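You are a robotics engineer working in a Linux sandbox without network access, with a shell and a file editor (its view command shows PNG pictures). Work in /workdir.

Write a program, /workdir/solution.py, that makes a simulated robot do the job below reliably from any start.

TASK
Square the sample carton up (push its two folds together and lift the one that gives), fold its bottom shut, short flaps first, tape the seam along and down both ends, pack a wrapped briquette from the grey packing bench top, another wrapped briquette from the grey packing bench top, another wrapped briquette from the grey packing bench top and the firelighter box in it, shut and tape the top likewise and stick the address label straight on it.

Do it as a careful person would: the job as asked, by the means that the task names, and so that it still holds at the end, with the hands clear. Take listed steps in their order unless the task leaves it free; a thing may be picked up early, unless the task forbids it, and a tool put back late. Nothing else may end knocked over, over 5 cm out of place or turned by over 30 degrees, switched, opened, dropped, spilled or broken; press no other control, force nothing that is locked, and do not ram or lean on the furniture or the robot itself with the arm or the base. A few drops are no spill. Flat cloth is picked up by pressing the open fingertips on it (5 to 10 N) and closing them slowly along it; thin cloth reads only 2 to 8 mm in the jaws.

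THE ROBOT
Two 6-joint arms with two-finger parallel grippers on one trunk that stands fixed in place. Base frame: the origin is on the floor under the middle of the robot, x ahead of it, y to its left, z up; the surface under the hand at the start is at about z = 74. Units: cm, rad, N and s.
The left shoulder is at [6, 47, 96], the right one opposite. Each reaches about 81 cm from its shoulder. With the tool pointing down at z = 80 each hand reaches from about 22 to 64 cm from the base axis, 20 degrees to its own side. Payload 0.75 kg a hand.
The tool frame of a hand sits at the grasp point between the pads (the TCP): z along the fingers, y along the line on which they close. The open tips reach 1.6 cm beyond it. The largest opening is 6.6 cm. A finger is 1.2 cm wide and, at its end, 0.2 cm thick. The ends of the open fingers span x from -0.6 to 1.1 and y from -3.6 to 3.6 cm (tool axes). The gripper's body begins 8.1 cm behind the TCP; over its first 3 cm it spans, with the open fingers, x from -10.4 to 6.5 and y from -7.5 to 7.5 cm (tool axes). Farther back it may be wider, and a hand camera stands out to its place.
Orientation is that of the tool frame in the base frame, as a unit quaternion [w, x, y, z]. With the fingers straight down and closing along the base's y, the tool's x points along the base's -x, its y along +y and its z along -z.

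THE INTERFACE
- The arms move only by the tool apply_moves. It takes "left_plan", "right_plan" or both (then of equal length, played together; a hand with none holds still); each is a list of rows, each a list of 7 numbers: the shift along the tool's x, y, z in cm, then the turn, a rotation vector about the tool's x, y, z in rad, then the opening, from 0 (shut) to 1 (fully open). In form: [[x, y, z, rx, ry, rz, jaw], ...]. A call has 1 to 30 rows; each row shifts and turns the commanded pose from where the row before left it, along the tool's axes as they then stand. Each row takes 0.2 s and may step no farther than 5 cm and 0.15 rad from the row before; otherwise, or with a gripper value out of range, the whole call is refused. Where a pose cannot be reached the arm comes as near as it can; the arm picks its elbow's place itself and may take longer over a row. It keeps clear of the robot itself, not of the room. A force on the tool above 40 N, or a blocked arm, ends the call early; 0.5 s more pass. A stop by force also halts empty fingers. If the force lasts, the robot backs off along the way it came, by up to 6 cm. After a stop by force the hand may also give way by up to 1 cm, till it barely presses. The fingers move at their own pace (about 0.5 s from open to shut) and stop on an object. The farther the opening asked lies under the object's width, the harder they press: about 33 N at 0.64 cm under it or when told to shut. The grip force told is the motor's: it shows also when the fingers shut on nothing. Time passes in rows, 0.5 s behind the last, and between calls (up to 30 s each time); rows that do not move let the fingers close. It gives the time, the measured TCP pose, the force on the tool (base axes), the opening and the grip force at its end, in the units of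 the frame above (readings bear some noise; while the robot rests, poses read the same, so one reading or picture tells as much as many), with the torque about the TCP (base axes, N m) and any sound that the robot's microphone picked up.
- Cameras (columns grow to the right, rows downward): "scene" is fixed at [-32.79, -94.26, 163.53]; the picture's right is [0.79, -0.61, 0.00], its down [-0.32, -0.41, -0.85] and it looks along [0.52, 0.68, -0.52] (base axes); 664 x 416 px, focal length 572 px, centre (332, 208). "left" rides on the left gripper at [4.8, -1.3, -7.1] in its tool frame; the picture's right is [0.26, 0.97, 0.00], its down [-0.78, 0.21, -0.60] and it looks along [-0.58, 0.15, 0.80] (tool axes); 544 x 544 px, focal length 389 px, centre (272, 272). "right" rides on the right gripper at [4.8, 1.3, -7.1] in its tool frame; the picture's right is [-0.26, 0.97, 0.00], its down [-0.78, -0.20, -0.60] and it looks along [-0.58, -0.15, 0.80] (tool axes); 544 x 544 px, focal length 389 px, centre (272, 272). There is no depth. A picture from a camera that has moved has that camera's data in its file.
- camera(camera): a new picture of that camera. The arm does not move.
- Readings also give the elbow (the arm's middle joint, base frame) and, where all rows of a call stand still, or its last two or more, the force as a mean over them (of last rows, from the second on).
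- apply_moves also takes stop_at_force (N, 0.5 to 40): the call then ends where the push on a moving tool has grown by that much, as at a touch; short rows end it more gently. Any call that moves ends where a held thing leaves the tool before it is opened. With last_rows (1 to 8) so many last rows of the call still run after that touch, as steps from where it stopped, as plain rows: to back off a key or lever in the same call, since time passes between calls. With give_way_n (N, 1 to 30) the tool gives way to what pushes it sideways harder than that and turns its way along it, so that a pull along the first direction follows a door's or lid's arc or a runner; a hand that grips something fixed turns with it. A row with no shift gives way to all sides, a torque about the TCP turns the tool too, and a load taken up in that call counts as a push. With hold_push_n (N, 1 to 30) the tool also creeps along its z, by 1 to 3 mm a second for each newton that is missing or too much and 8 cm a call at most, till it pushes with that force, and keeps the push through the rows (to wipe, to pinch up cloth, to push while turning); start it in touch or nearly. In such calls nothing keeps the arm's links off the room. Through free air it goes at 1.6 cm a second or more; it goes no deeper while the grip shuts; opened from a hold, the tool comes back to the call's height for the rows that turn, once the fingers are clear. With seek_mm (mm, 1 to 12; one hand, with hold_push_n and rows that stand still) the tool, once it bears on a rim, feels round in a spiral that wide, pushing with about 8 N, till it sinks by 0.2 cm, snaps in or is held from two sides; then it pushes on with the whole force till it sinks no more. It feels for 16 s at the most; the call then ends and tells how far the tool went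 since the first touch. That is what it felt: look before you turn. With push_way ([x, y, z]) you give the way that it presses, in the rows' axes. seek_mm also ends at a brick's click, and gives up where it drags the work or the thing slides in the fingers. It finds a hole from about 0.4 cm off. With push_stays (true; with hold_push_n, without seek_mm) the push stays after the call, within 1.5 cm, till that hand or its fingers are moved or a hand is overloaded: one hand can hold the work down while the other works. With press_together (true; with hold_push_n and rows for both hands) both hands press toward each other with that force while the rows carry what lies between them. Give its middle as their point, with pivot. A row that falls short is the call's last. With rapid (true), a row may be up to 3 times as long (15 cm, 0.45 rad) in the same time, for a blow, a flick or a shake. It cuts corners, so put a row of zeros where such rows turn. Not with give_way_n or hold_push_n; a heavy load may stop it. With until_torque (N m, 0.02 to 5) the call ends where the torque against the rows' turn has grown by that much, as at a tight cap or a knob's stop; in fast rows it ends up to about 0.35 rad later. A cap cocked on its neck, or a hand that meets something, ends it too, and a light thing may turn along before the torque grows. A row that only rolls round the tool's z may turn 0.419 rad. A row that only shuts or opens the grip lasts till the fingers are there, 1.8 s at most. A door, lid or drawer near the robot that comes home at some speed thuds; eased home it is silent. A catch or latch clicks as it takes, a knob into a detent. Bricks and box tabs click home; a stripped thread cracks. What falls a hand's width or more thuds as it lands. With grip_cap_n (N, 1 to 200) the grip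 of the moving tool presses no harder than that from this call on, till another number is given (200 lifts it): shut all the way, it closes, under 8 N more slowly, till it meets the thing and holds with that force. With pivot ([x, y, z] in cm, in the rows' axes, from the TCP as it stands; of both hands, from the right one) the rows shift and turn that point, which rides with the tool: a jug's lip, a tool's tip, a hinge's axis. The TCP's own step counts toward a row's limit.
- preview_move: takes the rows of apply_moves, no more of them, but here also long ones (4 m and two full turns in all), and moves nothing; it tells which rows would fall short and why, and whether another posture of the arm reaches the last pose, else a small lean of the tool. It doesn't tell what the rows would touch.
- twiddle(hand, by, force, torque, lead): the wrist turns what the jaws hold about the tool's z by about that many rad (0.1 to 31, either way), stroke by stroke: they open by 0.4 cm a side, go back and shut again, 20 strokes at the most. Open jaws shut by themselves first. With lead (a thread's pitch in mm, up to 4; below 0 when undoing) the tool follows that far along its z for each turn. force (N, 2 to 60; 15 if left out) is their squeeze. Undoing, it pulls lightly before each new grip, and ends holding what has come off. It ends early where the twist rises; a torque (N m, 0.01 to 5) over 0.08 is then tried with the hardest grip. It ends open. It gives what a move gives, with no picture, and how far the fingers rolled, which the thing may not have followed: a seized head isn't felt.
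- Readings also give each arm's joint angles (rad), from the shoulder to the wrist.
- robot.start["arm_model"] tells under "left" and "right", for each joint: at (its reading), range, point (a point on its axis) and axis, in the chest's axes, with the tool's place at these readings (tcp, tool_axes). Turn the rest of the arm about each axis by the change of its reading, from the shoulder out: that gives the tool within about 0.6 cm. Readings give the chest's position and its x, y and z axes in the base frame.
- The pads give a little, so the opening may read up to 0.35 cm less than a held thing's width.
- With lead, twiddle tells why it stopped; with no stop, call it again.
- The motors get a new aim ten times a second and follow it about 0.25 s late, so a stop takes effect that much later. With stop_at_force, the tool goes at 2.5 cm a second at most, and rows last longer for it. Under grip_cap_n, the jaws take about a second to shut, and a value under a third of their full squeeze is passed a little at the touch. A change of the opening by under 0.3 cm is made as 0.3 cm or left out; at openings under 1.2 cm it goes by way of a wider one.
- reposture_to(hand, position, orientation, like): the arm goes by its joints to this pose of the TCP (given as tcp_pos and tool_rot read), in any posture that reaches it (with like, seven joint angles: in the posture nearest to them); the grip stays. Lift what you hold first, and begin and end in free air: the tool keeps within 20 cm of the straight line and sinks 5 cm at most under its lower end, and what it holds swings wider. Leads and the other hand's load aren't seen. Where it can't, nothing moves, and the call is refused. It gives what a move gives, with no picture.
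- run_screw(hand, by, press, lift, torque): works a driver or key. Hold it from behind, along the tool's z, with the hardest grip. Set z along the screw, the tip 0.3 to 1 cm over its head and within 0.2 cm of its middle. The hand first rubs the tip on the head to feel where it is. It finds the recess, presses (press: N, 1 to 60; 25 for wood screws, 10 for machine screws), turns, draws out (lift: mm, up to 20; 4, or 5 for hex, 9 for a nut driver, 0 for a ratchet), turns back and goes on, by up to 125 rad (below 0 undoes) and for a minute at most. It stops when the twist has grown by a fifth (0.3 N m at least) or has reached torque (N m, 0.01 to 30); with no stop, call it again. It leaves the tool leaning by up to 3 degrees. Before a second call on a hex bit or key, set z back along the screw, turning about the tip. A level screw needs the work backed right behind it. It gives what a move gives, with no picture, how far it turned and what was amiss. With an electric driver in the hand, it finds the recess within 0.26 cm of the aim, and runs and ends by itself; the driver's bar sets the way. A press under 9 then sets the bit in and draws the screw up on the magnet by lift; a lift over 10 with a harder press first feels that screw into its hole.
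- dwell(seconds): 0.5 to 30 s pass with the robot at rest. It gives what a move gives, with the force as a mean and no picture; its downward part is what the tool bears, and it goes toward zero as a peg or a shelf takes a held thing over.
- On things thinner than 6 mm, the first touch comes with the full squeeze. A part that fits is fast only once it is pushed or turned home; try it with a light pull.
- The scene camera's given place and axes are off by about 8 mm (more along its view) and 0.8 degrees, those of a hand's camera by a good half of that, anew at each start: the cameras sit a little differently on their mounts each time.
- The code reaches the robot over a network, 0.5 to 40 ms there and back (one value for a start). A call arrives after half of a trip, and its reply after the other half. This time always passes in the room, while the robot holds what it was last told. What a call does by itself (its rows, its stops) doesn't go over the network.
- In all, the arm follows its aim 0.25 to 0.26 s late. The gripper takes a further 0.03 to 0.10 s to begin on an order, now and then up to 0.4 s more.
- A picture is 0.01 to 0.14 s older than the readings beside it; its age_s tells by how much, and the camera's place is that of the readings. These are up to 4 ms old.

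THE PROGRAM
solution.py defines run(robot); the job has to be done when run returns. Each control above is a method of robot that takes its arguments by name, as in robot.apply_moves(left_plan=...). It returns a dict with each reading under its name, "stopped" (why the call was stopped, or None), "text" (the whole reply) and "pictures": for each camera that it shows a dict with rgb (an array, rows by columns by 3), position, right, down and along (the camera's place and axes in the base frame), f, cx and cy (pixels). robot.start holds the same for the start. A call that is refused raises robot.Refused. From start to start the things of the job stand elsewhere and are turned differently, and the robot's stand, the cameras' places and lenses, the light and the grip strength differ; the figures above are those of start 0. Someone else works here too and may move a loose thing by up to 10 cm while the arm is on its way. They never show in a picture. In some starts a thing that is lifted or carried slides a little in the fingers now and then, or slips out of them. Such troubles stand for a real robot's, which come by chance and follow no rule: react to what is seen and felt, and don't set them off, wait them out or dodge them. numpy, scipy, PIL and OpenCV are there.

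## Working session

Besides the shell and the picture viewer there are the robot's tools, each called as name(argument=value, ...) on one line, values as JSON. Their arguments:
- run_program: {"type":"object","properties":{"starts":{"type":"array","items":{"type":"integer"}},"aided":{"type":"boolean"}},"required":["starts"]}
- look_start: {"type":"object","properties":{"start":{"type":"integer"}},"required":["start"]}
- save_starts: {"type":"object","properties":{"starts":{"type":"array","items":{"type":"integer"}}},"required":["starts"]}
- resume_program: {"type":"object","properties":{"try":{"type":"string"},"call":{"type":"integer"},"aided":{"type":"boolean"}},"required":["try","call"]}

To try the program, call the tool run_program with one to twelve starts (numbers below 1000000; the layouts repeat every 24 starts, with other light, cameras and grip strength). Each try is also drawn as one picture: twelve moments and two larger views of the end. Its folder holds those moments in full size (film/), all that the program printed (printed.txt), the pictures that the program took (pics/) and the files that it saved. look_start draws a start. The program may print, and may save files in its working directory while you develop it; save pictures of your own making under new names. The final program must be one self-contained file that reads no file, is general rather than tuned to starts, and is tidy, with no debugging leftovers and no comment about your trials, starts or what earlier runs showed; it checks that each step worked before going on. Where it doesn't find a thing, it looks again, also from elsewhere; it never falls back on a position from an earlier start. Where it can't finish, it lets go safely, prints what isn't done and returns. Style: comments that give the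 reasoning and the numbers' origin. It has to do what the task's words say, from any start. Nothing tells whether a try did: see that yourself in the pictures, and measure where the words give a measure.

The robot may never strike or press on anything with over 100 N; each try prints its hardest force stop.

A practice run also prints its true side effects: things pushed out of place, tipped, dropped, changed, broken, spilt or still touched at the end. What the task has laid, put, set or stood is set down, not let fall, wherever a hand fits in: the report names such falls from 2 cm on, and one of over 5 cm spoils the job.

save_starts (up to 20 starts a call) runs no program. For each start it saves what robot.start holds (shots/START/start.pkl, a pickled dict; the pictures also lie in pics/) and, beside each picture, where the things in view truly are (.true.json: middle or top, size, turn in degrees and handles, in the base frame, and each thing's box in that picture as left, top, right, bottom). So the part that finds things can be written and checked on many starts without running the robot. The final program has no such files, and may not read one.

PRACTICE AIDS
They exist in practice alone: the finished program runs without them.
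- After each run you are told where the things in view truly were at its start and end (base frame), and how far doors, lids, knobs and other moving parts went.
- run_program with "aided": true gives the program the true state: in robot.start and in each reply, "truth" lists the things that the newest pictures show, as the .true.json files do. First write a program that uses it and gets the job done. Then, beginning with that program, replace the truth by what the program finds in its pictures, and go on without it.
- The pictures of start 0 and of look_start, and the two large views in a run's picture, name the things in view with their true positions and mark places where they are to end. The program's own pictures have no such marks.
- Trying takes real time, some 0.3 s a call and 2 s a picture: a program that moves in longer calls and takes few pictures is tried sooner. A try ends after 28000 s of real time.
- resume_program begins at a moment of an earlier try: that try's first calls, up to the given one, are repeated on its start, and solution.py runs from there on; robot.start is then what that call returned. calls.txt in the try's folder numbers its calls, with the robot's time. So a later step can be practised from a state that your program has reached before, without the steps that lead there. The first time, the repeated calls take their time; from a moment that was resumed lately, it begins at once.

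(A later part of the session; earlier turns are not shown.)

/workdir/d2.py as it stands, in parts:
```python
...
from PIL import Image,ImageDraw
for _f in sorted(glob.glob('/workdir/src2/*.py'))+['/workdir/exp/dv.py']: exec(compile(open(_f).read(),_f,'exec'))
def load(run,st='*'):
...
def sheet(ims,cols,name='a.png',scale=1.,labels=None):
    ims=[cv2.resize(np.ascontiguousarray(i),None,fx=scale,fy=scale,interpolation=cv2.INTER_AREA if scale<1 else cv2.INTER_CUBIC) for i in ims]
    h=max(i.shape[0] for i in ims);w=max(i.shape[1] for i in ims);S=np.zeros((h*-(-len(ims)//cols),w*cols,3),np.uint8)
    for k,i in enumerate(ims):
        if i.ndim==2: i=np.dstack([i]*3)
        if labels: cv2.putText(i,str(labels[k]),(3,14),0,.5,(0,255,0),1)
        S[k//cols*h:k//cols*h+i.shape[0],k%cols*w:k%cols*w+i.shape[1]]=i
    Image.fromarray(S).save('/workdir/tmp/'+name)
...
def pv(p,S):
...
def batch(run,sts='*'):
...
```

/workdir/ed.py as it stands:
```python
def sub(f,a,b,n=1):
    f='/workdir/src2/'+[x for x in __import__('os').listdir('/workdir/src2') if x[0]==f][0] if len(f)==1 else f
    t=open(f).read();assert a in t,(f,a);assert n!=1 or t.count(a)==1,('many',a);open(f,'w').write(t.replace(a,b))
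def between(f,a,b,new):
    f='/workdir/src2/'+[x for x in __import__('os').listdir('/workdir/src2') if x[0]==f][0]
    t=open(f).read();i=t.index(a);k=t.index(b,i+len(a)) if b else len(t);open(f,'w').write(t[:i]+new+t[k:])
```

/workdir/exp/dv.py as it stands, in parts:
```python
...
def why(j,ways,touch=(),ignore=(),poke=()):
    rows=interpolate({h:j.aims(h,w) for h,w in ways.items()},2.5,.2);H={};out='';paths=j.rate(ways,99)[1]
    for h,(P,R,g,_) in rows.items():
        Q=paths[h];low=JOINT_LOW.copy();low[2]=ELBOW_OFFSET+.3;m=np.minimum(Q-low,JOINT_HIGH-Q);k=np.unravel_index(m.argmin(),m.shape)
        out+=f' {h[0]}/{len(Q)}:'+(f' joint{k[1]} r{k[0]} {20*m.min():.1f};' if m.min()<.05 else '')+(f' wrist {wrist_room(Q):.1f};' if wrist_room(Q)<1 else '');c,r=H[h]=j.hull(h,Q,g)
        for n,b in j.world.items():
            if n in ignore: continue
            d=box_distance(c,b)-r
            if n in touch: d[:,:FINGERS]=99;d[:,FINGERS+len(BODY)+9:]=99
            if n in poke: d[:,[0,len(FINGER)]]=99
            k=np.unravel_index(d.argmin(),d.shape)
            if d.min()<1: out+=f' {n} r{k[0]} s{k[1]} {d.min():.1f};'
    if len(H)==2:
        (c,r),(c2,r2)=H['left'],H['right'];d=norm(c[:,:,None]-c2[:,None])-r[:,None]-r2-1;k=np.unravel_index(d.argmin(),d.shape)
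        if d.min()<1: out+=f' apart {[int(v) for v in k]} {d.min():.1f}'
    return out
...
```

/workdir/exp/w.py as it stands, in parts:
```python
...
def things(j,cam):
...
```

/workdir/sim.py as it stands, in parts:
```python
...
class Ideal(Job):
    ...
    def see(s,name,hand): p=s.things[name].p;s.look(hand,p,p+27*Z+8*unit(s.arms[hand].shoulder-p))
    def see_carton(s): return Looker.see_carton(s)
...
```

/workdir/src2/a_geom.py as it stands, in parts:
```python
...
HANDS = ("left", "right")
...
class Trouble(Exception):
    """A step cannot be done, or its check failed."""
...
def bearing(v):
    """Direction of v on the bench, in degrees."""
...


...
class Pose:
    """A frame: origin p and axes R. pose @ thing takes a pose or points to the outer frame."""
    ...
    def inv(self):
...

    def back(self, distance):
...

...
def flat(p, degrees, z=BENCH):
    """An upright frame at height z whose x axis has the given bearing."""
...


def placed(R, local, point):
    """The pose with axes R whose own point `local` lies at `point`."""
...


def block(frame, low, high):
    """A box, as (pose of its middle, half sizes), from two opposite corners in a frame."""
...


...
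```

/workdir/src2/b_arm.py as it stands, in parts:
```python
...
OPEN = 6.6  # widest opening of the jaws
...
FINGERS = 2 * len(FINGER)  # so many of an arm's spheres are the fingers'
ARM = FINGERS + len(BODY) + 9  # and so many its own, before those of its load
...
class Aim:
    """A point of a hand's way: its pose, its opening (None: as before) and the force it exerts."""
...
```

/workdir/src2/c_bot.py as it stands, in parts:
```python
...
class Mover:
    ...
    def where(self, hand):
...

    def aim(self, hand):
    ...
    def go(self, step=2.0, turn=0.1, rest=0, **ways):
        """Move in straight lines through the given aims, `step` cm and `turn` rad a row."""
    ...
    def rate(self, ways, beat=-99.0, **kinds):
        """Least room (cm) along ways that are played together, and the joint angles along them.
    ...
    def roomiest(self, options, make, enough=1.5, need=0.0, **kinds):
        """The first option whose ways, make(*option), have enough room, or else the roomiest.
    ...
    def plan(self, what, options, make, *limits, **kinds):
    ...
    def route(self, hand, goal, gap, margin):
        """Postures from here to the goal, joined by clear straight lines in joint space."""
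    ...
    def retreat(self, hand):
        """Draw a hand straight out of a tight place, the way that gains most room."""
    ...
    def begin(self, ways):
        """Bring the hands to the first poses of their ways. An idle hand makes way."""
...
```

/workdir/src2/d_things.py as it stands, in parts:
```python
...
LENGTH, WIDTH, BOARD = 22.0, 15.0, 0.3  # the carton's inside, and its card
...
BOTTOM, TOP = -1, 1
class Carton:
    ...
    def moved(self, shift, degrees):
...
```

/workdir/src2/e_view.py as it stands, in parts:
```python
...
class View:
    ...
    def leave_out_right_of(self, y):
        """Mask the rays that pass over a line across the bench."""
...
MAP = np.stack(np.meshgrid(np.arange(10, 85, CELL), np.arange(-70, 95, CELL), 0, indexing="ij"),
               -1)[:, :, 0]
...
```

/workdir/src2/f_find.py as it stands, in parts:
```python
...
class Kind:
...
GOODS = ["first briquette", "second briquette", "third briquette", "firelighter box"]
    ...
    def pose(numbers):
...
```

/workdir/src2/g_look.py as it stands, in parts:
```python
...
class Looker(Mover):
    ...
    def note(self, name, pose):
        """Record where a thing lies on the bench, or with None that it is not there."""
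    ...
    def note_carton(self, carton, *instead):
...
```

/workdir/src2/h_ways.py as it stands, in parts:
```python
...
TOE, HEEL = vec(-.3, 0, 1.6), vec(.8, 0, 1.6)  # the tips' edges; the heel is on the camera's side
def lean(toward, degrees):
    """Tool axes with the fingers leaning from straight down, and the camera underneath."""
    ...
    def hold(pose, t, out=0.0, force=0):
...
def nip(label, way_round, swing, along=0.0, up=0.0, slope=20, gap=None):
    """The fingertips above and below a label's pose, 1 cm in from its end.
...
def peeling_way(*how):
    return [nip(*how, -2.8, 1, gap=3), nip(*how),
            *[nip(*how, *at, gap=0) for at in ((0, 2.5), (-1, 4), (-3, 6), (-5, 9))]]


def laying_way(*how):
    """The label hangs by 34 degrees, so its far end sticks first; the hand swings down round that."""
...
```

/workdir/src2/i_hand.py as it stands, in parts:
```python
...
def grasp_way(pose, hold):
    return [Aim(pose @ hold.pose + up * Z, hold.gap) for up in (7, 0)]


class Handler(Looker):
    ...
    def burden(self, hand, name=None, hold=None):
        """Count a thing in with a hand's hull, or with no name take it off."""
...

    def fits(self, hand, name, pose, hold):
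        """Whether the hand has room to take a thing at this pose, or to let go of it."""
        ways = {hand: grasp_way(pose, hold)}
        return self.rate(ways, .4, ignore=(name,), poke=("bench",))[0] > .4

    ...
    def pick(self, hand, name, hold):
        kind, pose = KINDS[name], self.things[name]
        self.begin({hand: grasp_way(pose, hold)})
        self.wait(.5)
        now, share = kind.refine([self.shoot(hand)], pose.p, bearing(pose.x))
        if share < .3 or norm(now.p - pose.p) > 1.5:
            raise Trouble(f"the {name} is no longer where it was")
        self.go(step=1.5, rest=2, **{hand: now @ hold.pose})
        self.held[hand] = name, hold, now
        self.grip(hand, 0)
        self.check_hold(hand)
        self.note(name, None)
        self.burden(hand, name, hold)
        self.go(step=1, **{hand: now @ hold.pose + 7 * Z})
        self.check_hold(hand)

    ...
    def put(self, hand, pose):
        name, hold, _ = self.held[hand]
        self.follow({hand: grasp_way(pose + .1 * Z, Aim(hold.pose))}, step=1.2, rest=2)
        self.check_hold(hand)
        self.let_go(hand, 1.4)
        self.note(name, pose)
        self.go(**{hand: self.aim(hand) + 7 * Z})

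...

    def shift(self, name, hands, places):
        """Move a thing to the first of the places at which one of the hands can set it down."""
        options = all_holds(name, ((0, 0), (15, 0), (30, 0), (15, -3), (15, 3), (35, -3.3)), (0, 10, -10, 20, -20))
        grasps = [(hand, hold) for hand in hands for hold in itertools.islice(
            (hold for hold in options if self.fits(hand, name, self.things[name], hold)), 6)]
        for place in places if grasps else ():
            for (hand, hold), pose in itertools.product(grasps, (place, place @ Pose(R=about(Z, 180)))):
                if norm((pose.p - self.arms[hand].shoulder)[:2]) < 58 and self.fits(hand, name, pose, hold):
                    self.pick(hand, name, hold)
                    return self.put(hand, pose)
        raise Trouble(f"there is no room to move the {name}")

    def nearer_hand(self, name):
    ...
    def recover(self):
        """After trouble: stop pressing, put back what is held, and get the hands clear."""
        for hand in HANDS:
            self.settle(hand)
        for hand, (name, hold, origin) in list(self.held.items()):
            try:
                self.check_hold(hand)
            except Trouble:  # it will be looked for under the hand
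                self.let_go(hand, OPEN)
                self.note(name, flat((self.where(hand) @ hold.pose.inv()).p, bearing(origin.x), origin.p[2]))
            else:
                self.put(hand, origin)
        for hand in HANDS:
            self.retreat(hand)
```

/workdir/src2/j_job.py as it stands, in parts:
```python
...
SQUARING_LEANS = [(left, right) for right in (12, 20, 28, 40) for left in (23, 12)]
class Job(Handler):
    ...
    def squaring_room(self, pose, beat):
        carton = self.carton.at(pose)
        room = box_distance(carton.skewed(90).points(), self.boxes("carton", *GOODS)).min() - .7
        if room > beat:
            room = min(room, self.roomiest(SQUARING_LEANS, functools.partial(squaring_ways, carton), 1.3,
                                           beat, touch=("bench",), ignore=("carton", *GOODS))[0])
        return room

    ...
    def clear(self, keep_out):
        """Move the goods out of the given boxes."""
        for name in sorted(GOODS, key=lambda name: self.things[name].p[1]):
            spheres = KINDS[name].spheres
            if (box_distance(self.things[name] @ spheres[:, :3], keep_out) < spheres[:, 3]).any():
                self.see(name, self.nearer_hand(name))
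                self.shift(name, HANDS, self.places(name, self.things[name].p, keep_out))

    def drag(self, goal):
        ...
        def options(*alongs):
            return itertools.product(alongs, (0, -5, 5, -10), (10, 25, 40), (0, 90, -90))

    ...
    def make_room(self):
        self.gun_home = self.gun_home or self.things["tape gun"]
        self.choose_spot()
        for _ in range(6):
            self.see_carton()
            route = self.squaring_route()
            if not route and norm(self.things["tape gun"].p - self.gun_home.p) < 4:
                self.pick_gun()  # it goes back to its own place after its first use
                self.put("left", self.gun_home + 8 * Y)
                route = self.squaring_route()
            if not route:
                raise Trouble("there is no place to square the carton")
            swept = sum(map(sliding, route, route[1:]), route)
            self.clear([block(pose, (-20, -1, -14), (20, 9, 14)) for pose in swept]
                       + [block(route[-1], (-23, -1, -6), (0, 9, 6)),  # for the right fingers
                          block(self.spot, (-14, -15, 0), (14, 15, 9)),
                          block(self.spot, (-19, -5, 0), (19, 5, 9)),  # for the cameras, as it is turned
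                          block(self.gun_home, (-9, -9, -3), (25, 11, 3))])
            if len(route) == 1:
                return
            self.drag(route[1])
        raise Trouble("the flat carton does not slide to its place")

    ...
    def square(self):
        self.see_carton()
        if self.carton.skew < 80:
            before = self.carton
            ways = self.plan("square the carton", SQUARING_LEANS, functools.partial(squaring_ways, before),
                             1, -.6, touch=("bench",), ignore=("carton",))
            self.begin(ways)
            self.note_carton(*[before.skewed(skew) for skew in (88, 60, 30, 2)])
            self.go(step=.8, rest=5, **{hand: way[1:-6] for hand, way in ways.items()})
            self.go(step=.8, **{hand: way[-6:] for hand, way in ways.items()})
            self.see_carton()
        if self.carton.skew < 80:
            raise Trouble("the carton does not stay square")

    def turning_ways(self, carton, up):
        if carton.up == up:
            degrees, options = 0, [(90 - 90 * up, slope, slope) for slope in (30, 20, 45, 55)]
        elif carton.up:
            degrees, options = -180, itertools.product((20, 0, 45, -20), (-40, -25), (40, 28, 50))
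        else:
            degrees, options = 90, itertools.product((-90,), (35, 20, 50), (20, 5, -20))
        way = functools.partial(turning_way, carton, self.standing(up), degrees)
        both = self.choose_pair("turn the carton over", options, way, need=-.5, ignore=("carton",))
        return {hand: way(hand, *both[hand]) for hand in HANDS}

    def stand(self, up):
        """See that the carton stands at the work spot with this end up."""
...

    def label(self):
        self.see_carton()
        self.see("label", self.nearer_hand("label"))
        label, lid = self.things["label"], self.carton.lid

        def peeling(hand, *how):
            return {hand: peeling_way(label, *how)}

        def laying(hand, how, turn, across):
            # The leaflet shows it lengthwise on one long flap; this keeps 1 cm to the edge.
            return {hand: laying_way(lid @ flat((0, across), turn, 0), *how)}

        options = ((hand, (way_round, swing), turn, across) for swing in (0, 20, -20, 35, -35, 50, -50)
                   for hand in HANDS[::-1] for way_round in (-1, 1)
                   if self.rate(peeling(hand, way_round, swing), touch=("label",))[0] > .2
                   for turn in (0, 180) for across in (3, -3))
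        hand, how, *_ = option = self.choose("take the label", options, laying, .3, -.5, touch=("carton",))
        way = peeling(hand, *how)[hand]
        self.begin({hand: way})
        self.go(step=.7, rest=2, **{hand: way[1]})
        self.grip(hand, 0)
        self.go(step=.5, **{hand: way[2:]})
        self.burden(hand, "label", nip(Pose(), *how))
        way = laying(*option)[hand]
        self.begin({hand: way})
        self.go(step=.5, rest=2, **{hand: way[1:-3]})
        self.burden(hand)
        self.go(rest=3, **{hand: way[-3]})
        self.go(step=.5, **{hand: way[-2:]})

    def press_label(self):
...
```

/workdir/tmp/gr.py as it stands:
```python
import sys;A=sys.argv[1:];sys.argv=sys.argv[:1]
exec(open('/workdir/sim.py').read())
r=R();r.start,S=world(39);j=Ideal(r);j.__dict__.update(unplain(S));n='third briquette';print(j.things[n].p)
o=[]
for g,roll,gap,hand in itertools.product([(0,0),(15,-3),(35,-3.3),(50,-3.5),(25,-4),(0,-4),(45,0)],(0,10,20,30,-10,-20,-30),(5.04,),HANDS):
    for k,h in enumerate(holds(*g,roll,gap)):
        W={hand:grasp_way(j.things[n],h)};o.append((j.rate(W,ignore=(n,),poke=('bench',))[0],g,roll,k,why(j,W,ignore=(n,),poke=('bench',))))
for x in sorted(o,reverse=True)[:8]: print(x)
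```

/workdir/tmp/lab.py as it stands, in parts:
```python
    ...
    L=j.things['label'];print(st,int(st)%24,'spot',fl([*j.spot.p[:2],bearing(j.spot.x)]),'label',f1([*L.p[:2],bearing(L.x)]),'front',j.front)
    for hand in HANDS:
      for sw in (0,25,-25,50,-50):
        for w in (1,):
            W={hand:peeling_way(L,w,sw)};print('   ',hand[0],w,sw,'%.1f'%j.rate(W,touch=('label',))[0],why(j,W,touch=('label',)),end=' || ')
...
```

```bash
cd /workdir; cat > tmp/e1.py <<'EOF'
exec(open('/workdir/ed.py').read())
sub('i','[Aim(pose @ hold.pose + up * Z, hold.gap) for up in (7, 0)]','[Aim((pose @ hold.pose).back(off), hold.gap) for off in (7, 0)]')
sub('i','{hand: now @ hold.pose + 7 * Z}','{hand: self.aim(hand).back(7)}')
sub('i','{hand: self.aim(hand) + 7 * Z}','{hand: self.aim(hand).back(7)}')
sub('i','(15, 3), (35, -3.3))','(15, 3), (45, -3.5))')
sub('h','''    return [nip(*how, -2.8, 1, gap=3), nip(*how),
            *[nip(*how, *at, gap=0) for at in ((0, 2.5), (-1, 4), (-3, 6), (-5, 9))]]''','''    return [nip(*how, -2.5, 1.1, 24, 3), nip(*how, 0, 0, 23),
            *[nip(*how, *at, gap=0) for at in ((0, 2.5), (-1, 4), (-3, 6), (-5, 9))]]''')
between('j','    def label(self):','        self.begin({hand: way})\n        self.go(step=.7, rest=2','''    def labelling_ways(self):
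        """A hand, and its ways to peel the label off and to lay it on; None if there is no room."""
        label, lid = self.things["label"], self.carton.lid
        for swing, hand, way_round in itertools.product((0, 20, -20, 35, -35), HANDS[::-1], (-1, 1)):
            peeling = peeling_way(label, way_round, swing)
            if self.rate({hand: peeling}, touch=("label",))[0] > .3:
                # The leaflet shows it lengthwise on one long flap; this keeps 1 cm to the edge.
                for turn, across in itertools.product((0, 180), (3, -3)):
                    laying = laying_way(lid @ flat((0, across), turn, 0), way_round, swing)
                    if self.rate({hand: laying}, touch=("carton",))[0] > .2:
                        return hand, peeling, laying
        return None

    def label(self):
        self.see_carton()
        self.see("label", self.nearer_hand("label"))
        if not self.labelling_ways():  # the carton stands before the feeder, and is set aside
            carton = self.carton
            for off in range(6, 17, 2):
                self.note_carton(carton.moved(off * Y, 0))
                if self.labelling_ways():
                    break
            self.spot = flat(carton.pose.p + (off + 1) * Y, bearing(carton.pose.x))
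            self.note_carton(carton)
            self.stand(TOP)
        if not self.labelling_ways():
            raise Trouble("there is no room to take the label")
        hand, way, laying = self.labelling_ways()
''')
sub('j','''        self.burden(hand, "label", nip(Pose(), *how))
        way = laying(*option)[hand]
        self.begin({hand: way})
        self.go(step=.5, rest=2, **{hand: way[1:-3]})
        self.burden(hand)
        self.go(rest=3, **{hand: way[-3]})
        self.go(step=.5, **{hand: way[-2:]})
''','''        self.burden(hand, "label", Aim(self.things["label"].inv() @ way[1].pose))
        self.begin({hand: laying})
        self.go(step=.5, rest=2, **{hand: laying[1:-3]})
        self.burden(hand)
        self.go(rest=3, **{hand: laying[-3]})
        self.go(step=.5, **{hand: laying[-2:]})
''')
sub('j','''            room = min(room, self.roomiest(SQUARING_LEANS, functools.partial(squaring_ways, carton), 1.3,
                                           beat, touch=("bench",), ignore=("carton", *GOODS))[0])
''','''            most, leans = self.roomiest(SQUARING_LEANS, functools.partial(squaring_ways, carton), 1,
                                        beat, touch=("bench",), ignore=("carton", *GOODS))
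            room = min(room, most, 0 if leans in SQUARING_LEANS[-2:] else 9)  # those are a last resort
''')
sub('j','block(route[-1], (-23, -1, -6), (0, 9, 6))','block(route[-1], (-24, -1, -6), (0, 9, 6))')
EOF
python3 tmp/e1.py; ./m; ./py sim.py 24 31 33 > tmp/o1 & ./py sim.py 39 69 70; wait; cat tmp/o1; ./py tmp/gr.py
```

```text
#### start 39
   spot [35.0 24.0 72.0]
FAIL make room there is no room to move the third briquette  < attempt make_room clear shift shift>
GAVE UP
#### start 69
   spot [35.0 21.0 69.0]
   shift secon [40 6] [36 -4 30]
   shift third [33 14] [60 29 -60]
   drag [38 37 86] [38 32 86]
   drag [38 32 86] [37 28 81]
   slow make room 9
   shift first [41 -14] [32 0 -30]
   shift firel [49 -3] [32 0 -30]
END 544 122.7
#### start 70
   spot [35.0 24.0 72.0]
   shift third [26 3] [26 -19 0]
   drag [34 29 90] [35 30 74]
   slow make room 13
   shift secon [26 -11] [30 0 -30]
   shift third [26 -19] [30 0 -30]
   shift firel [38 -18] [30 0 -30]
END 527 127.8
#### start 24
   spot [35.0 24.0 66.0]
   shift first [38 6] [32 -10 0]
   shift third [32 14] [37 -18 0]
   drag [41 38 119] [29 35 119]
  NO ROOM turn the carton [(15, 5, 10, 0), (15, -5, 40, 90)]  l/21: wrist 0.9; robot r6 s26 0.6; carton r14 s7 0.9; r/21: carton r8 s7 0.2;
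  NO ROOM turn the carton [(15, 5, 10, 0), (15, -5, 40, 0)]  l/17: wrist 0.9; robot r6 s26 0.7; carton r10 s7 1.0; r/17: carton r9 s1 0.6;
  NO ROOM turn the carton [(15, 5, 10, 0), (15, -5, 40, 0)]  l/17: wrist 0.9; robot r6 s26 0.8; r/17: carton r8 s1 0.6;
  NO ROOM turn the carton [(15, 5, 10, 0), (15, -5, 40, 0)]  l/17: wrist 0.9; robot r6 s26 0.8; r/17: carton r8 s1 0.6;
FAIL make room there is no room to turn the carton  < attempt make_room drag drag drag drag drag drag drag drag choose_pair choose choose>
GAVE UP
#### start 31
   spot [36.0 22.0 66.0]
   shift secon [34 7] [52 -13 0]
   shift third [34 16] [34 84 30]
   drag [54 33 107] [32 35 107]
   drag [32 35 107] [35 28 88]
   shift first [42 -4] [32 0 -30]
   shift secon [52 -13] [32 0 -30]
   shift firel [40 -16] [32 0 -30]
END 539 114.9
#### start 33
   spot [34.0 26.0 72.0]
   shift third [34 2] [34 0 30]
   drag [29 26 110] [33 32 81]
   slow make room 20
   shift secon [28 -12] [30 0 -30]
   shift first [28 -23] [30 0 -30]
   shift firel [52 -10] [30 0 -30]
END 522 136.6
[36.5 -0.5 75.9]
(np.float64(0.3560254037844487), (0, -4), -30, 1, ' r/4: bench r3 s7 0.4; label r3 s3 0.4;')
(np.float64(0.3560254037844487), (0, -4), -30, 1, ' l/4: bench r3 s7 0.4; label r3 s3 0.4;')
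(np.float64(0.3023439001620488), (15, -3), -30, 1, ' r/4: bench r3 s7 0.3; label r3 s3 0.4;')
(np.float64(0.3023439001620488), (15, -3), -30, 1, ' l/4: bench r3 s7 0.3; label r3 s3 0.4;')
(np.float64(0.25848382266139536), (25, -4), -30, 1, ' l/4: bench r3 s7 0.3; label r3 s3 0.4;')
(np.float64(0.2096933736455554), (35, -3.3), -30, 1, ' l/4: bench r3 s7 0.2; label r3 s3 0.4;')
(np.float64(0.1305361127832526), (50, -3.5), -30, 1, ' l/4: bench r3 s7 0.1; carton r3 s26 0.4; label r3 s3 0.5;')
(np.float64(0.052552433379666974), (25, -4), -20, 1, ' l/4: bench r3 s7 0.8; label r3 s5 0.1;')
```

```bash
cd /workdir; cat > tmp/e1.py <<'EOF'
exec(open('/workdir/ed.py').read())
sub('i','(0, 10, -10, 20, -20))','(0, 10, -10, 20, -20, 30, -30))')
sub('i','(15, 3), (45, -3.5))','(15, 3))')
sub('i','self.rate(ways, .4, ignore=(name,), poke=("bench",))[0] > .4','self.rate(ways, room, ignore=(name,), poke=("bench",))[0] > room')
sub('i','def fits(self, hand, name, pose, hold):','def fits(self, hand, name, pose, hold, room=.4):')
sub('i','''        grasps = [(hand, hold) for hand in hands for hold in itertools.islice(
            (hold for hold in options if self.fits(hand, name, self.things[name], hold)), 6)]
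''','''        for room in (.5, .1, -.3):  # the hull is a little larger than the hand
            grasps = [(hand, hold) for hand in HANDS for hold in itertools.islice(
                (hold for hold in options if self.fits(hand, name, self.things[name], hold, room)), 6)]
            if grasps:
                break
''')
sub('i','self.fits(hand, name, pose, hold):\n                    self.pick','self.fits(hand, name, pose, hold, room):\n                    self.pick')
sub('i','def shift(self, name, hands, places)','def shift(self, name, places)')
sub('j','self.shift(name, HANDS, ','self.shift(name, ',0)
sub('j','(0, -5, 5, -10), (10, 25, 40)','(0, -5, 5, -10, 10), (10, 25, 40)')
sub('i','''                self.note(name, flat((self.where(hand) @ hold.pose.inv()).p, bearing(origin.x), origin.p[2]))
''','''                lost = self.where(hand) @ hold.pose.inv()
                self.note(name, flat(lost.p, bearing(lost.x), origin.p[2]))
''')
sub('i','''        for hand in HANDS:
            self.retreat(hand)
''','''        for hand in HANDS:
            self.retreat(hand)
''')
sub('j','''        self.stand(TOP)
        ways = functools.partial(packing_ways''','''        self.stand(TOP)
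        for fallen in waiting:  # what slipped from the hand over the carton has landed in it
            if fallen in self.things and (abs(self.carton.lid.inv() @ self.things[fallen].p) < (10, 6, 11)).all():
                self.note(fallen, None)
                return self.packed.append(fallen)
        ways = functools.partial(packing_ways''')
sub('/workdir/exp/dv.py',"            if n in touch: d[:,:FINGERS]","            if n=='robot': d[:,:ARM]-=1.7\n            if n in touch: d[:,:FINGERS]")
EOF
python3 tmp/e1.py; ./m; bash simall | grep -E "####|FAIL|END|NO ROOM" | paste -sd' ' | sed 's/####/\n/g'; cat tmp/cv.py
```

```text
 start 24   NO ROOM turn the carton over [(0, 30, 30), (0, 20, 20)]  l/21: r/21: joint1 r14 -0.8; robot r0 s17 -1.3; FAIL lay the label on there is no room to turn the carton over  < attempt label stand turning_ways choose_pair choose choose> 
 start 25 END 534 135.8 
 start 26 END 532 136.8 
 start 27 END 537 125.5 
 start 28 END 524 131.8 
 start 53 END 527 122.7 
 start 30 END 533 141.3 
 start 31 END 541 114.9 
 start 56 END 536 124.9 
 start 33 END 522 136.6 
 start 58 END 536 137.0 
 start 59 END 525 125.9 
 start 60 END 547 117.2 
 start 61 END 529 145.7 
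 start 39 END 523 127.0 
 start 64 END 535 117.4 
 start 65 END 536 129.4 
 start 67 END 528 130.9 
 start 44 END 536 140.3 
 start 69 END 544 122.7 
 start 70 END 530 127.8 
 start 71 END 536 124.5
exec(open('/workdir/d2.py').read())
# cv.py run:start call : the views of one see_carton with the estimate drawn
a=sys.argv[1].split(':');(st,P),=batch(int(a[0]),a[1]);ims=[]
for n in map(int,sys.argv[2:]):
    k=[p['n'] for p,S in P].index(n);C=unplain(P[min(k+1,len(P)-1)][1]['carton'])
    for p,S in P[k-1:k+1]: v=pv(p,S);ims.append(draw(v,[corners_of(b) for b in C.panels()],v.raw.copy()))
sheet(ims,2 if len(ims)<3 else 4,scale=1 if len(ims)<3 else .7)
```

```bash
cd /workdir; cat > tmp/e1.py <<'EOF'
exec(open('/workdir/ed.py').read())
sub('j','''            degrees, options = 0, [(90 - 90 * up, slope, slope) for slope in (30, 20, 45, 55)]
''','''            degrees, options = 0, [(90 - 90 * up + askew, slope, slope) for askew in (0, 30, -30, 55, -55)
                                   for slope in (30, 20, 45)]
''')
EOF
python3 tmp/e1.py; ./m; ./py sim.py 24 | tail -3; cat > tmp/lo.py <<'EOF'
exec(open('/workdir/d2.py').read())
(st,P),=batch(77,'69');ims=[]
for p,S in P:
    if S['k']==3 and len(ims)<4:
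        v=pv(p,S);v.leave_out_right_of(MAP[S['usable'],1].min());ims.append((v.raw*(.4+.6*v.free[...,None])).astype(np.uint8))
sheet(ims,4,scale=.5)
EOF
./py tmp/lo.py
```

```text
  NO ROOM turn the carton over [(0, 30, 30), (30, 20, 20)]  l/21: r/21: joint1 r14 -0.9;
FAIL lay the label on there is no room to turn the carton over  < attempt label stand turning_ways choose_pair choose choose>
GAVE UPTraceback (most recent call last):
  File "/workdir/tmp/lo.py", line 5, in <module>
    v=pv(p,S);v.leave_out_right_of(MAP[S['usable'],1].min());ims.append((v.raw*(.4+.6*v.free[...,None])).astype(np.uint8))
                                       ~^^^^^^^^^^
KeyError: 'usable'
```

View /workdir/tmp/a.png

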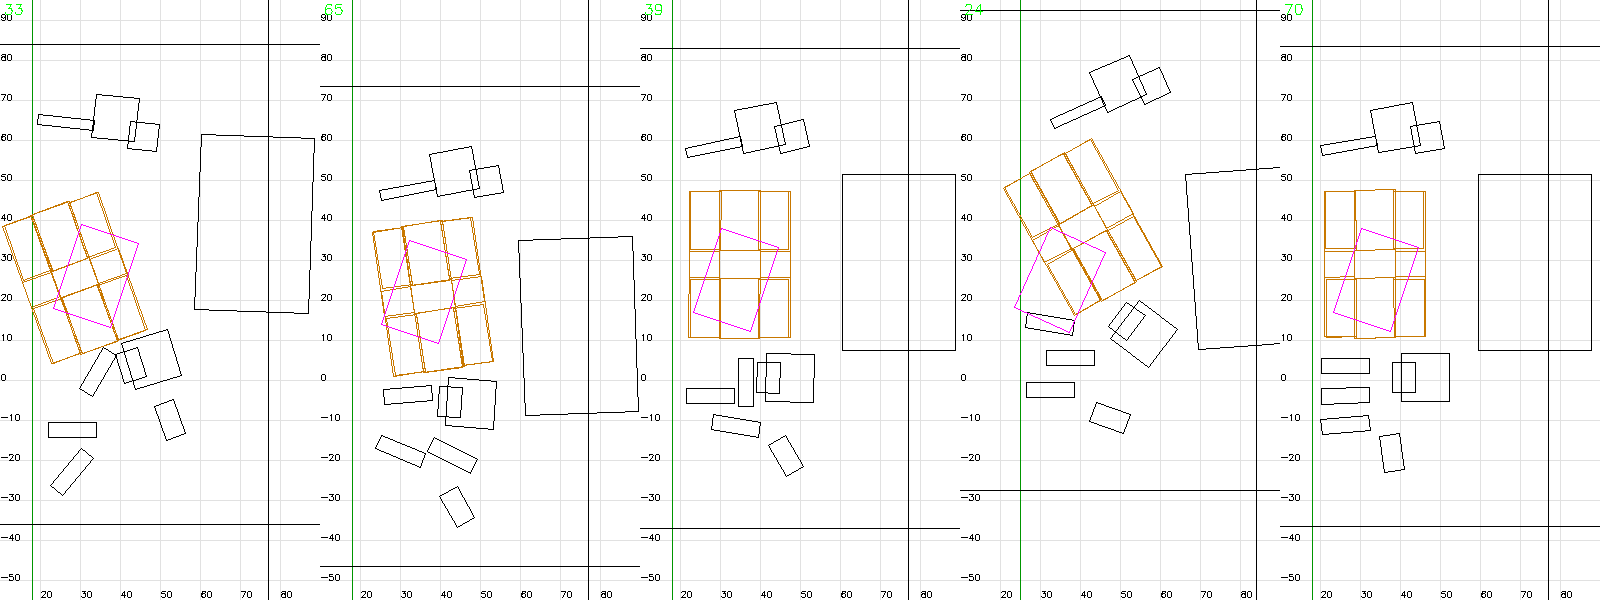

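```bash
cd /workdir; cat > tmp/e1.py <<'EOF'
exec(open('/workdir/ed.py').read())
between('j','    def label(self):','        if not self.labelling_ways():\n            raise','''    def push_aside(self):
        """Push the shut carton along its seam till it no longer stands before the label."""
        carton, lid = self.carton, self.carton.lid
        for off in range(6, 21, 2):
            self.note_carton(carton.moved((off - 1) * lid.x, 0))
            if self.labelling_ways():
                break
        self.note_carton(carton)

        def ways(hand, degrees):
            return {hand: [Aim(placed(lean(lid.x, degrees), TOE, lid @ (on - LENGTH / 2, 0, up)), OPEN)
                           for on, up in ((-2.5, 2), (-2.5, -5), (off, -5), (off - 3, -5), (off - 3, 2))]}

        pushing = self.plan("push the carton aside", itertools.product(HANDS, (25, 40)), ways, .5,
                            poke=("carton",), ignore=("carton",))
        self.begin(pushing)
        self.note_carton(carton.moved(off * lid.x, 0), carton)
        self.go(step=.7, **{hand: way[1:] for hand, way in pushing.items()})
        self.see_carton()

    def label(self):
        self.see_carton()
        self.see("label", self.nearer_hand("label"))
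        if not self.labelling_ways():
            self.push_aside()
''')
sub('j','poke=("carton",), ignore=("carton",))\n        self.begin(pushing)','ignore=("carton",))\n        self.begin(pushing)')
EOF
python3 tmp/e1.py; ./m; L=1 ./py sim.py 24 | tail -7; sed -i "s/MAP\[S\['usable'\],1\].min()/-26/" tmp/lo.py; ./py tmp/lo.py
```

```text
== 12 fold the top's short flaps @358 t=134.7
== 13 fold the top's long flaps @381 t=134.7
== 14 tack the top shut @439 t=134.7
== 15 tape the top @476 t=134.7
== 16 lay the label on @516 t=134.7
== 17 press it on @541 t=134.7
END 552 134.7
```

View /workdir/tmp/a.png

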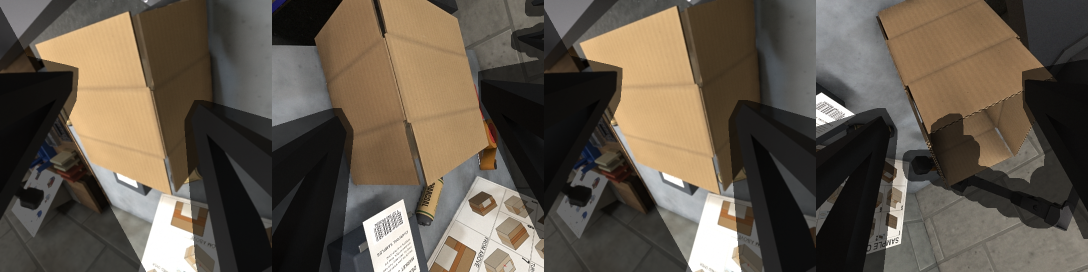

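run_program(starts=[72,79,81,87,89,93,94,86,90,84,78,74], aided=true)

```text
start 72: the program ran to its end; ended at 399 s after 188 calls; force stops 0; side effects: order carton right is still touched; order carton left is still touched; picture: runs/078_start72/film.png
truly, at the start (base frame, cm): sample carton middle [37.6, 44.9, 74.2], turned -61.0 degrees; wrapped briquette middle [32.6, -2.4, 75.9], turned -4.0 degrees; sample carton inside top [33.7, 42.7, 81.8], turned -61.0 degrees; wrapped briquette middle [33.3, 13.9, 75.9], turned -12.0 degrees; wrapped briquette middle [37.5, 5.4, 75.9], turned -2.0 degrees; firelighter box middle [48.7, -9.0, 75.5], turned 163.0 degrees; address label middle [54.8, 13.0, 81.5], turned -128.0 degrees; sample carton left bottom flap middle [28.5, 43.8, 74.8], turned to 0.0 degrees (shut 90.0, open 0.0); sample carton left wall middle [35.9, 47.9, 74.8], turned to 2.0 degrees (shut 90.0, open 0.0); sample carton right bottom flap middle [39.2, 24.6, 74.4], turned to -0.0 degrees (shut 90.0, open 0.0); sample carton front bottom flap middle [29.9, 40.6, 74.2], turned to 0.0 degrees (shut 90.0, open 0.0); sample carton back bottom flap middle [37.1, 27.4, 75.1], turned to 0.0 degrees (shut 90.0, open 0.0); sample carton left top flap middle [43.4, 52.1, 74.8], turned to 0.0 degrees (shut 90.0, open 0.0); label feeder middle [56.8, 11.4, 77.7], turned -128.0 degrees; sample carton front top flap middle [45.4, 49.2, 74.2], turned to 0.0 degrees (shut 90.0, open 0.0); sample carton back wall middle [44.9, 31.8, 75.1], turned to 178.0 degrees (shut 90.0, open 0.0)
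truly, at the end (base frame, cm): sample carton middle [37.3, 17.0, 81.6], turned -96.0 degrees; wrapped briquette middle [35.2, -9.7, 75.9], turned 0.0 degrees; sample carton inside top [33.2, 12.4, 88.0], turned -96.0 degrees; wrapped briquette middle [41.0, -17.3, 75.9], turned 179.0 degrees; wrapped briquette middle [32.6, -2.4, 75.9], turned -4.0 degrees; firelighter box middle [48.7, -9.0, 75.5], turned 163.0 degrees; sample carton left wall middle [39.0, 26.4, 96.1], turned to 135.0 degrees (shut 90.0, open 0.0); sample carton left top flap middle [47.5, 26.1, 95.3], turned to 0.2 degrees (shut 90.0, open 0.0); sample carton right wall middle [37.1, 9.0, 82.4], turned to 135.0 degrees (shut 90.0, open 0.0); sample carton left bottom flap middle [30.6, 26.7, 96.9], turned to 0.0 degrees (shut 90.0, open 0.0); sample carton back wall middle [38.8, 18.4, 96.8], turned to 45.0 degrees (shut 90.0, open 0.0); sample carton right top flap middle [45.5, 8.6, 81.5], turned to -1.5 degrees (shut 90.0, open 0.0); sample carton right bottom flap middle [28.6, 9.3, 83.1], turned to 0.4 degrees (shut 90.0, open 0.0); sample carton back top flap middle [47.6, 18.1, 95.9], turned to 0.1 degrees (shut 90.0, open 0.0); sample carton back bottom flap middle [29.9, 18.7, 97.6], turned to 0.5 degrees (shut 90.0, open 0.0); sample carton front bottom flap middle [28.5, 17.3, 82.5], turned to 0.6 degrees (shut 90.0, open 0.0)
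truly, parts that move: sample carton left bottom flap turns from 90 (shut) to 0 (open) degrees: 0 at the start, 0 to 0 on the way, 0 at the end; sample carton left wall turns from 90 (shut) to 0 (open) degrees: 2 at the start, 2 to 135 on the way, 135 at the end; sample carton right bottom flap turns from 90 (shut) to 0 (open) degrees: -0 at the start, -0.2 to 0.4 on the way, 0.4 at the end; sample carton front bottom flap turns from 90 (shut) to 0 (open) degrees: 0 at the start, 0 to 1 on the way, 0.6 at the end; sample carton back bottom flap turns from 90 (shut) to 0 (open) degrees: 0 at the start, 0 to 0.6 on the way, 0.5 at the end; sample carton left top flap turns from 90 (shut) to 0 (open) degrees: 0 at the start, 0 to 0.4 on the way, 0.2 at the end; sample carton front top flap turns from 90 (shut) to 0 (open) degrees: 0 at the start, 0 to 0.1 on the way, 0.1 at the end; sample carton back wall turns from 90 (shut) to 0 (open) degrees: 178 at the start, 45 to 178 on the way, 45 at the end

start 79: the program ran to its end; ended at 1955 s after 859 calls; force stops 1, the hardest at 44 N; side effects: none; picture: runs/078_start79/film.png
truly, at the start (base frame, cm): sample carton middle [52.1, 40.1, 74.2], turned -73.0 degrees; wrapped briquette middle [33.7, 16.0, 75.9], turned -38.0 degrees; sample carton inside top [47.8, 38.8, 81.8], turned -73.0 degrees; wrapped briquette middle [34.0, 6.7, 75.9], turned 5.0 degrees; wrapped briquette middle [41.8, -4.4, 75.9], turned -4.0 degrees; firelighter box middle [40.1, -15.7, 75.5], turned 70.0 degrees; address label middle [55.2, 7.3, 81.5], turned -76.0 degrees; sample carton left bottom flap middle [42.9, 41.0, 74.8], turned to 0.0 degrees (shut 90.0, open 0.0); sample carton front bottom flap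 middle [43.6, 37.5, 74.2], turned to 0.0 degrees (shut 90.0, open 0.0); sample carton left wall middle [51.1, 43.4, 74.8], turned to 2.0 degrees (shut 90.0, open 0.0); sample carton back bottom flap middle [47.8, 23.1, 75.1], turned to 0.0 degrees (shut 90.0, open 0.0); sample carton back wall middle [56.3, 25.7, 75.1], turned to 178.0 degrees (shut 90.0, open 0.0); sample carton left top flap middle [59.2, 45.8, 74.8], turned to 0.0 degrees (shut 90.0, open 0.0); label feeder middle [57.7, 7.9, 77.7], turned -76.0 degrees; sample carton front top flap middle [60.6, 42.6, 74.2], turned to 0.0 degrees (shut 90.0, open 0.0); sample carton back top flap middle [64.9, 28.2, 75.1], turned to 0.0 degrees (shut 90.0, open 0.0)
truly, at the end (base frame, cm): sample carton middle [41.2, 18.8, 79.2], turned -118.0 degrees; address label middle [31.6, 23.5, 84.5], turned -27.0 degrees; sample carton left top flap middle [37.8, 28.8, 83.9], turned to 89.9 degrees (shut 90.0, open 0.0); sample carton back top flap middle [30.9, 24.0, 84.3], turned to 89.9 degrees (shut 90.0, open 0.0); sample carton left wall middle [39.6, 32.2, 79.2], turned to 89.3 degrees (shut 90.0, open 0.0); sample carton front top flap middle [37.9, 20.6, 84.3], turned to 90.2 degrees (shut 90.0, open 0.0); sample carton back wall middle [27.6, 25.8, 79.2], turned to 90.7 degrees (shut 90.0, open 0.0); sample carton right top flap middle [30.9, 15.8, 83.9], turned to 89.9 degrees (shut 90.0, open 0.0); grate middle [49.0, -33.2, 74.8], turned 0.0 degrees; ash pan middle [49.7, -48.0, 75.8], turned -90.0 degrees; sample carton right wall middle [29.2, 12.4, 79.2], turned to 89.3 degrees (shut 90.0, open 0.0); narrow clay tile middle [61.9, -35.5, 79.0], turned -90.0 degrees
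truly, parts that move: sample carton left bottom flap turns from 90 (shut) to 0 (open) degrees: 0 at the start, 0 to 172 on the way, 89.7 at the end; sample carton front bottom flap turns from 90 (shut) to 0 (open) degrees: 0 at the start, -0.5 to 90.5 on the way, 90 at the end; sample carton left wall turns from 90 (shut) to 0 (open) degrees: 2 at the start, 2 to 135 on the way, 89.3 at the end; sample carton back bottom flap turns from 90 (shut) to 0 (open) degrees: 0 at the start, -1.1 to 90.6 on the way, 90 at the end; sample carton back wall turns from 90 (shut) to 0 (open) degrees: 178 at the start, 45 to 178 on the way, 90.7 at the end; sample carton left top flap turns from 90 (shut) to 0 (open) degrees: 0 at the start, 0 to 137 on the way, 89.9 at the end; sample carton front top flap turns from 90 (shut) to 0 (open) degrees: 0 at the start, -78.6 to 90.3 on the way, 90.2 at the end; sample carton back top flap turns from 90 (shut) to 0 (open) degrees: 0 at the start, -2.2 to 90.3 on the way, 89.9 at the end

start 81: the program ran to its end; ended at 2493 s after 1075 calls; force stops 0; side effects: none; picture: runs/078_start81/film.png
truly, at the start (base frame, cm): wrapped briquette middle [28.2, -12.6, 75.9], turned 0.0 degrees; sample carton inside top [22.6, 30.9, 81.8], turned -71.0 degrees; wrapped briquette middle [28.1, -23.2, 75.9], turned 48.0 degrees; wrapped briquette middle [34.5, 1.2, 75.9], turned -118.0 degrees; firelighter box middle [53.9, -10.3, 75.5], turned 106.0 degrees; address label middle [45.7, 3.7, 81.5], turned -70.0 degrees; sample carton left top flap middle [33.7, 38.4, 74.8], turned to 0.0 degrees (shut 90.0, open 0.0); sample carton front top flap middle [35.2, 35.2, 74.2], turned to 0.0 degrees (shut 90.0, open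 0.0); sample carton left wall middle [25.6, 35.6, 74.8], turned to 2.0 degrees (shut 90.0, open 0.0); sample carton back top flap middle [40.1, 21.1, 75.1], turned to 0.0 degrees (shut 90.0, open 0.0); sample carton back wall middle [31.7, 18.2, 75.1], turned to 178.0 degrees (shut 90.0, open 0.0); sample carton left bottom flap middle [17.6, 32.8, 74.8], turned to 0.0 degrees (shut 90.0, open 0.0); carton leaflet middle [69.6, 38.6, 87.3], turned -93.0 degrees; sample carton right wall middle [32.9, 14.8, 74.4], turned to 2.0 degrees (shut 90.0, open 0.0); red tape gun middle [35.9, 65.0, 76.9], turned -9.0 degrees; sample carton right bottom flap middle [24.8, 12.1, 74.4], turned to -0.0 degrees (shut 90.0, open 0.0)
truly, at the end (base frame, cm): sample carton middle [41.1, 23.5, 79.2], turned -109.0 degrees; address label middle [45.7, 3.7, 81.5], turned -70.0 degrees; sample carton right top flap middle [31.5, 19.1, 83.9], turned to 90.0 degrees (shut 90.0, open 0.0); sample carton back top flap middle [30.2, 27.3, 84.3], turned to 89.3 degrees (shut 90.0, open 0.0); sample carton left top flap middle [36.3, 33.0, 83.9], turned to 90.0 degrees (shut 90.0, open 0.0); sample carton right wall middle [30.2, 15.5, 79.2], turned to 89.9 degrees (shut 90.0, open 0.0); sample carton front top flap middle [37.5, 24.7, 84.3], turned to 90.3 degrees (shut 90.0, open 0.0); sample carton back wall middle [26.6, 28.6, 79.2], turned to 90.1 degrees (shut 90.0, open 0.0); sample carton left wall middle [37.6, 36.6, 79.2], turned to 89.9 degrees (shut 90.0, open 0.0); label feeder middle [48.2, 4.6, 77.7], turned -70.0 degrees
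truly, parts that move: sample carton left top flap turns from 90 (shut) to 0 (open) degrees: 0 at the start, 0 to 135.4 on the way, 90 at the end; sample carton front top flap turns from 90 (shut) to 0 (open) degrees: 0 at the start, -75.8 to 90.3 on the way, 90.3 at the end; sample carton left wall turns from 90 (shut) to 0 (open) degrees: 2 at the start, 2 to 135.1 on the way, 89.9 at the end; sample carton back top flap turns from 90 (shut) to 0 (open) degrees: 0 at the start, -1.3 to 90.3 on the way, 89.3 at the end; sample carton back wall turns from 90 (shut) to 0 (open) degrees: 178 at the start, 45 to 178 on the way, 90.1 at the end; sample carton left bottom flap turns from 90 (shut) to 0 (open) degrees: 0 at the start, 0 to 172 on the way, 89.7 at the end; sample carton right wall turns from 90 (shut) to 0 (open) degrees: 2 at the start, 2 to 135.1 on the way, 89.9 at the end; sample carton right bottom flap turns from 90 (shut) to 0 (open) degrees: -0 at the start, -0 to 172 on the way, 89.7 at the end

start 87: the program ran to its end; ended at 1828 s after 751 calls; force stops 0; side effects: none; picture: runs/078_start87/film.png
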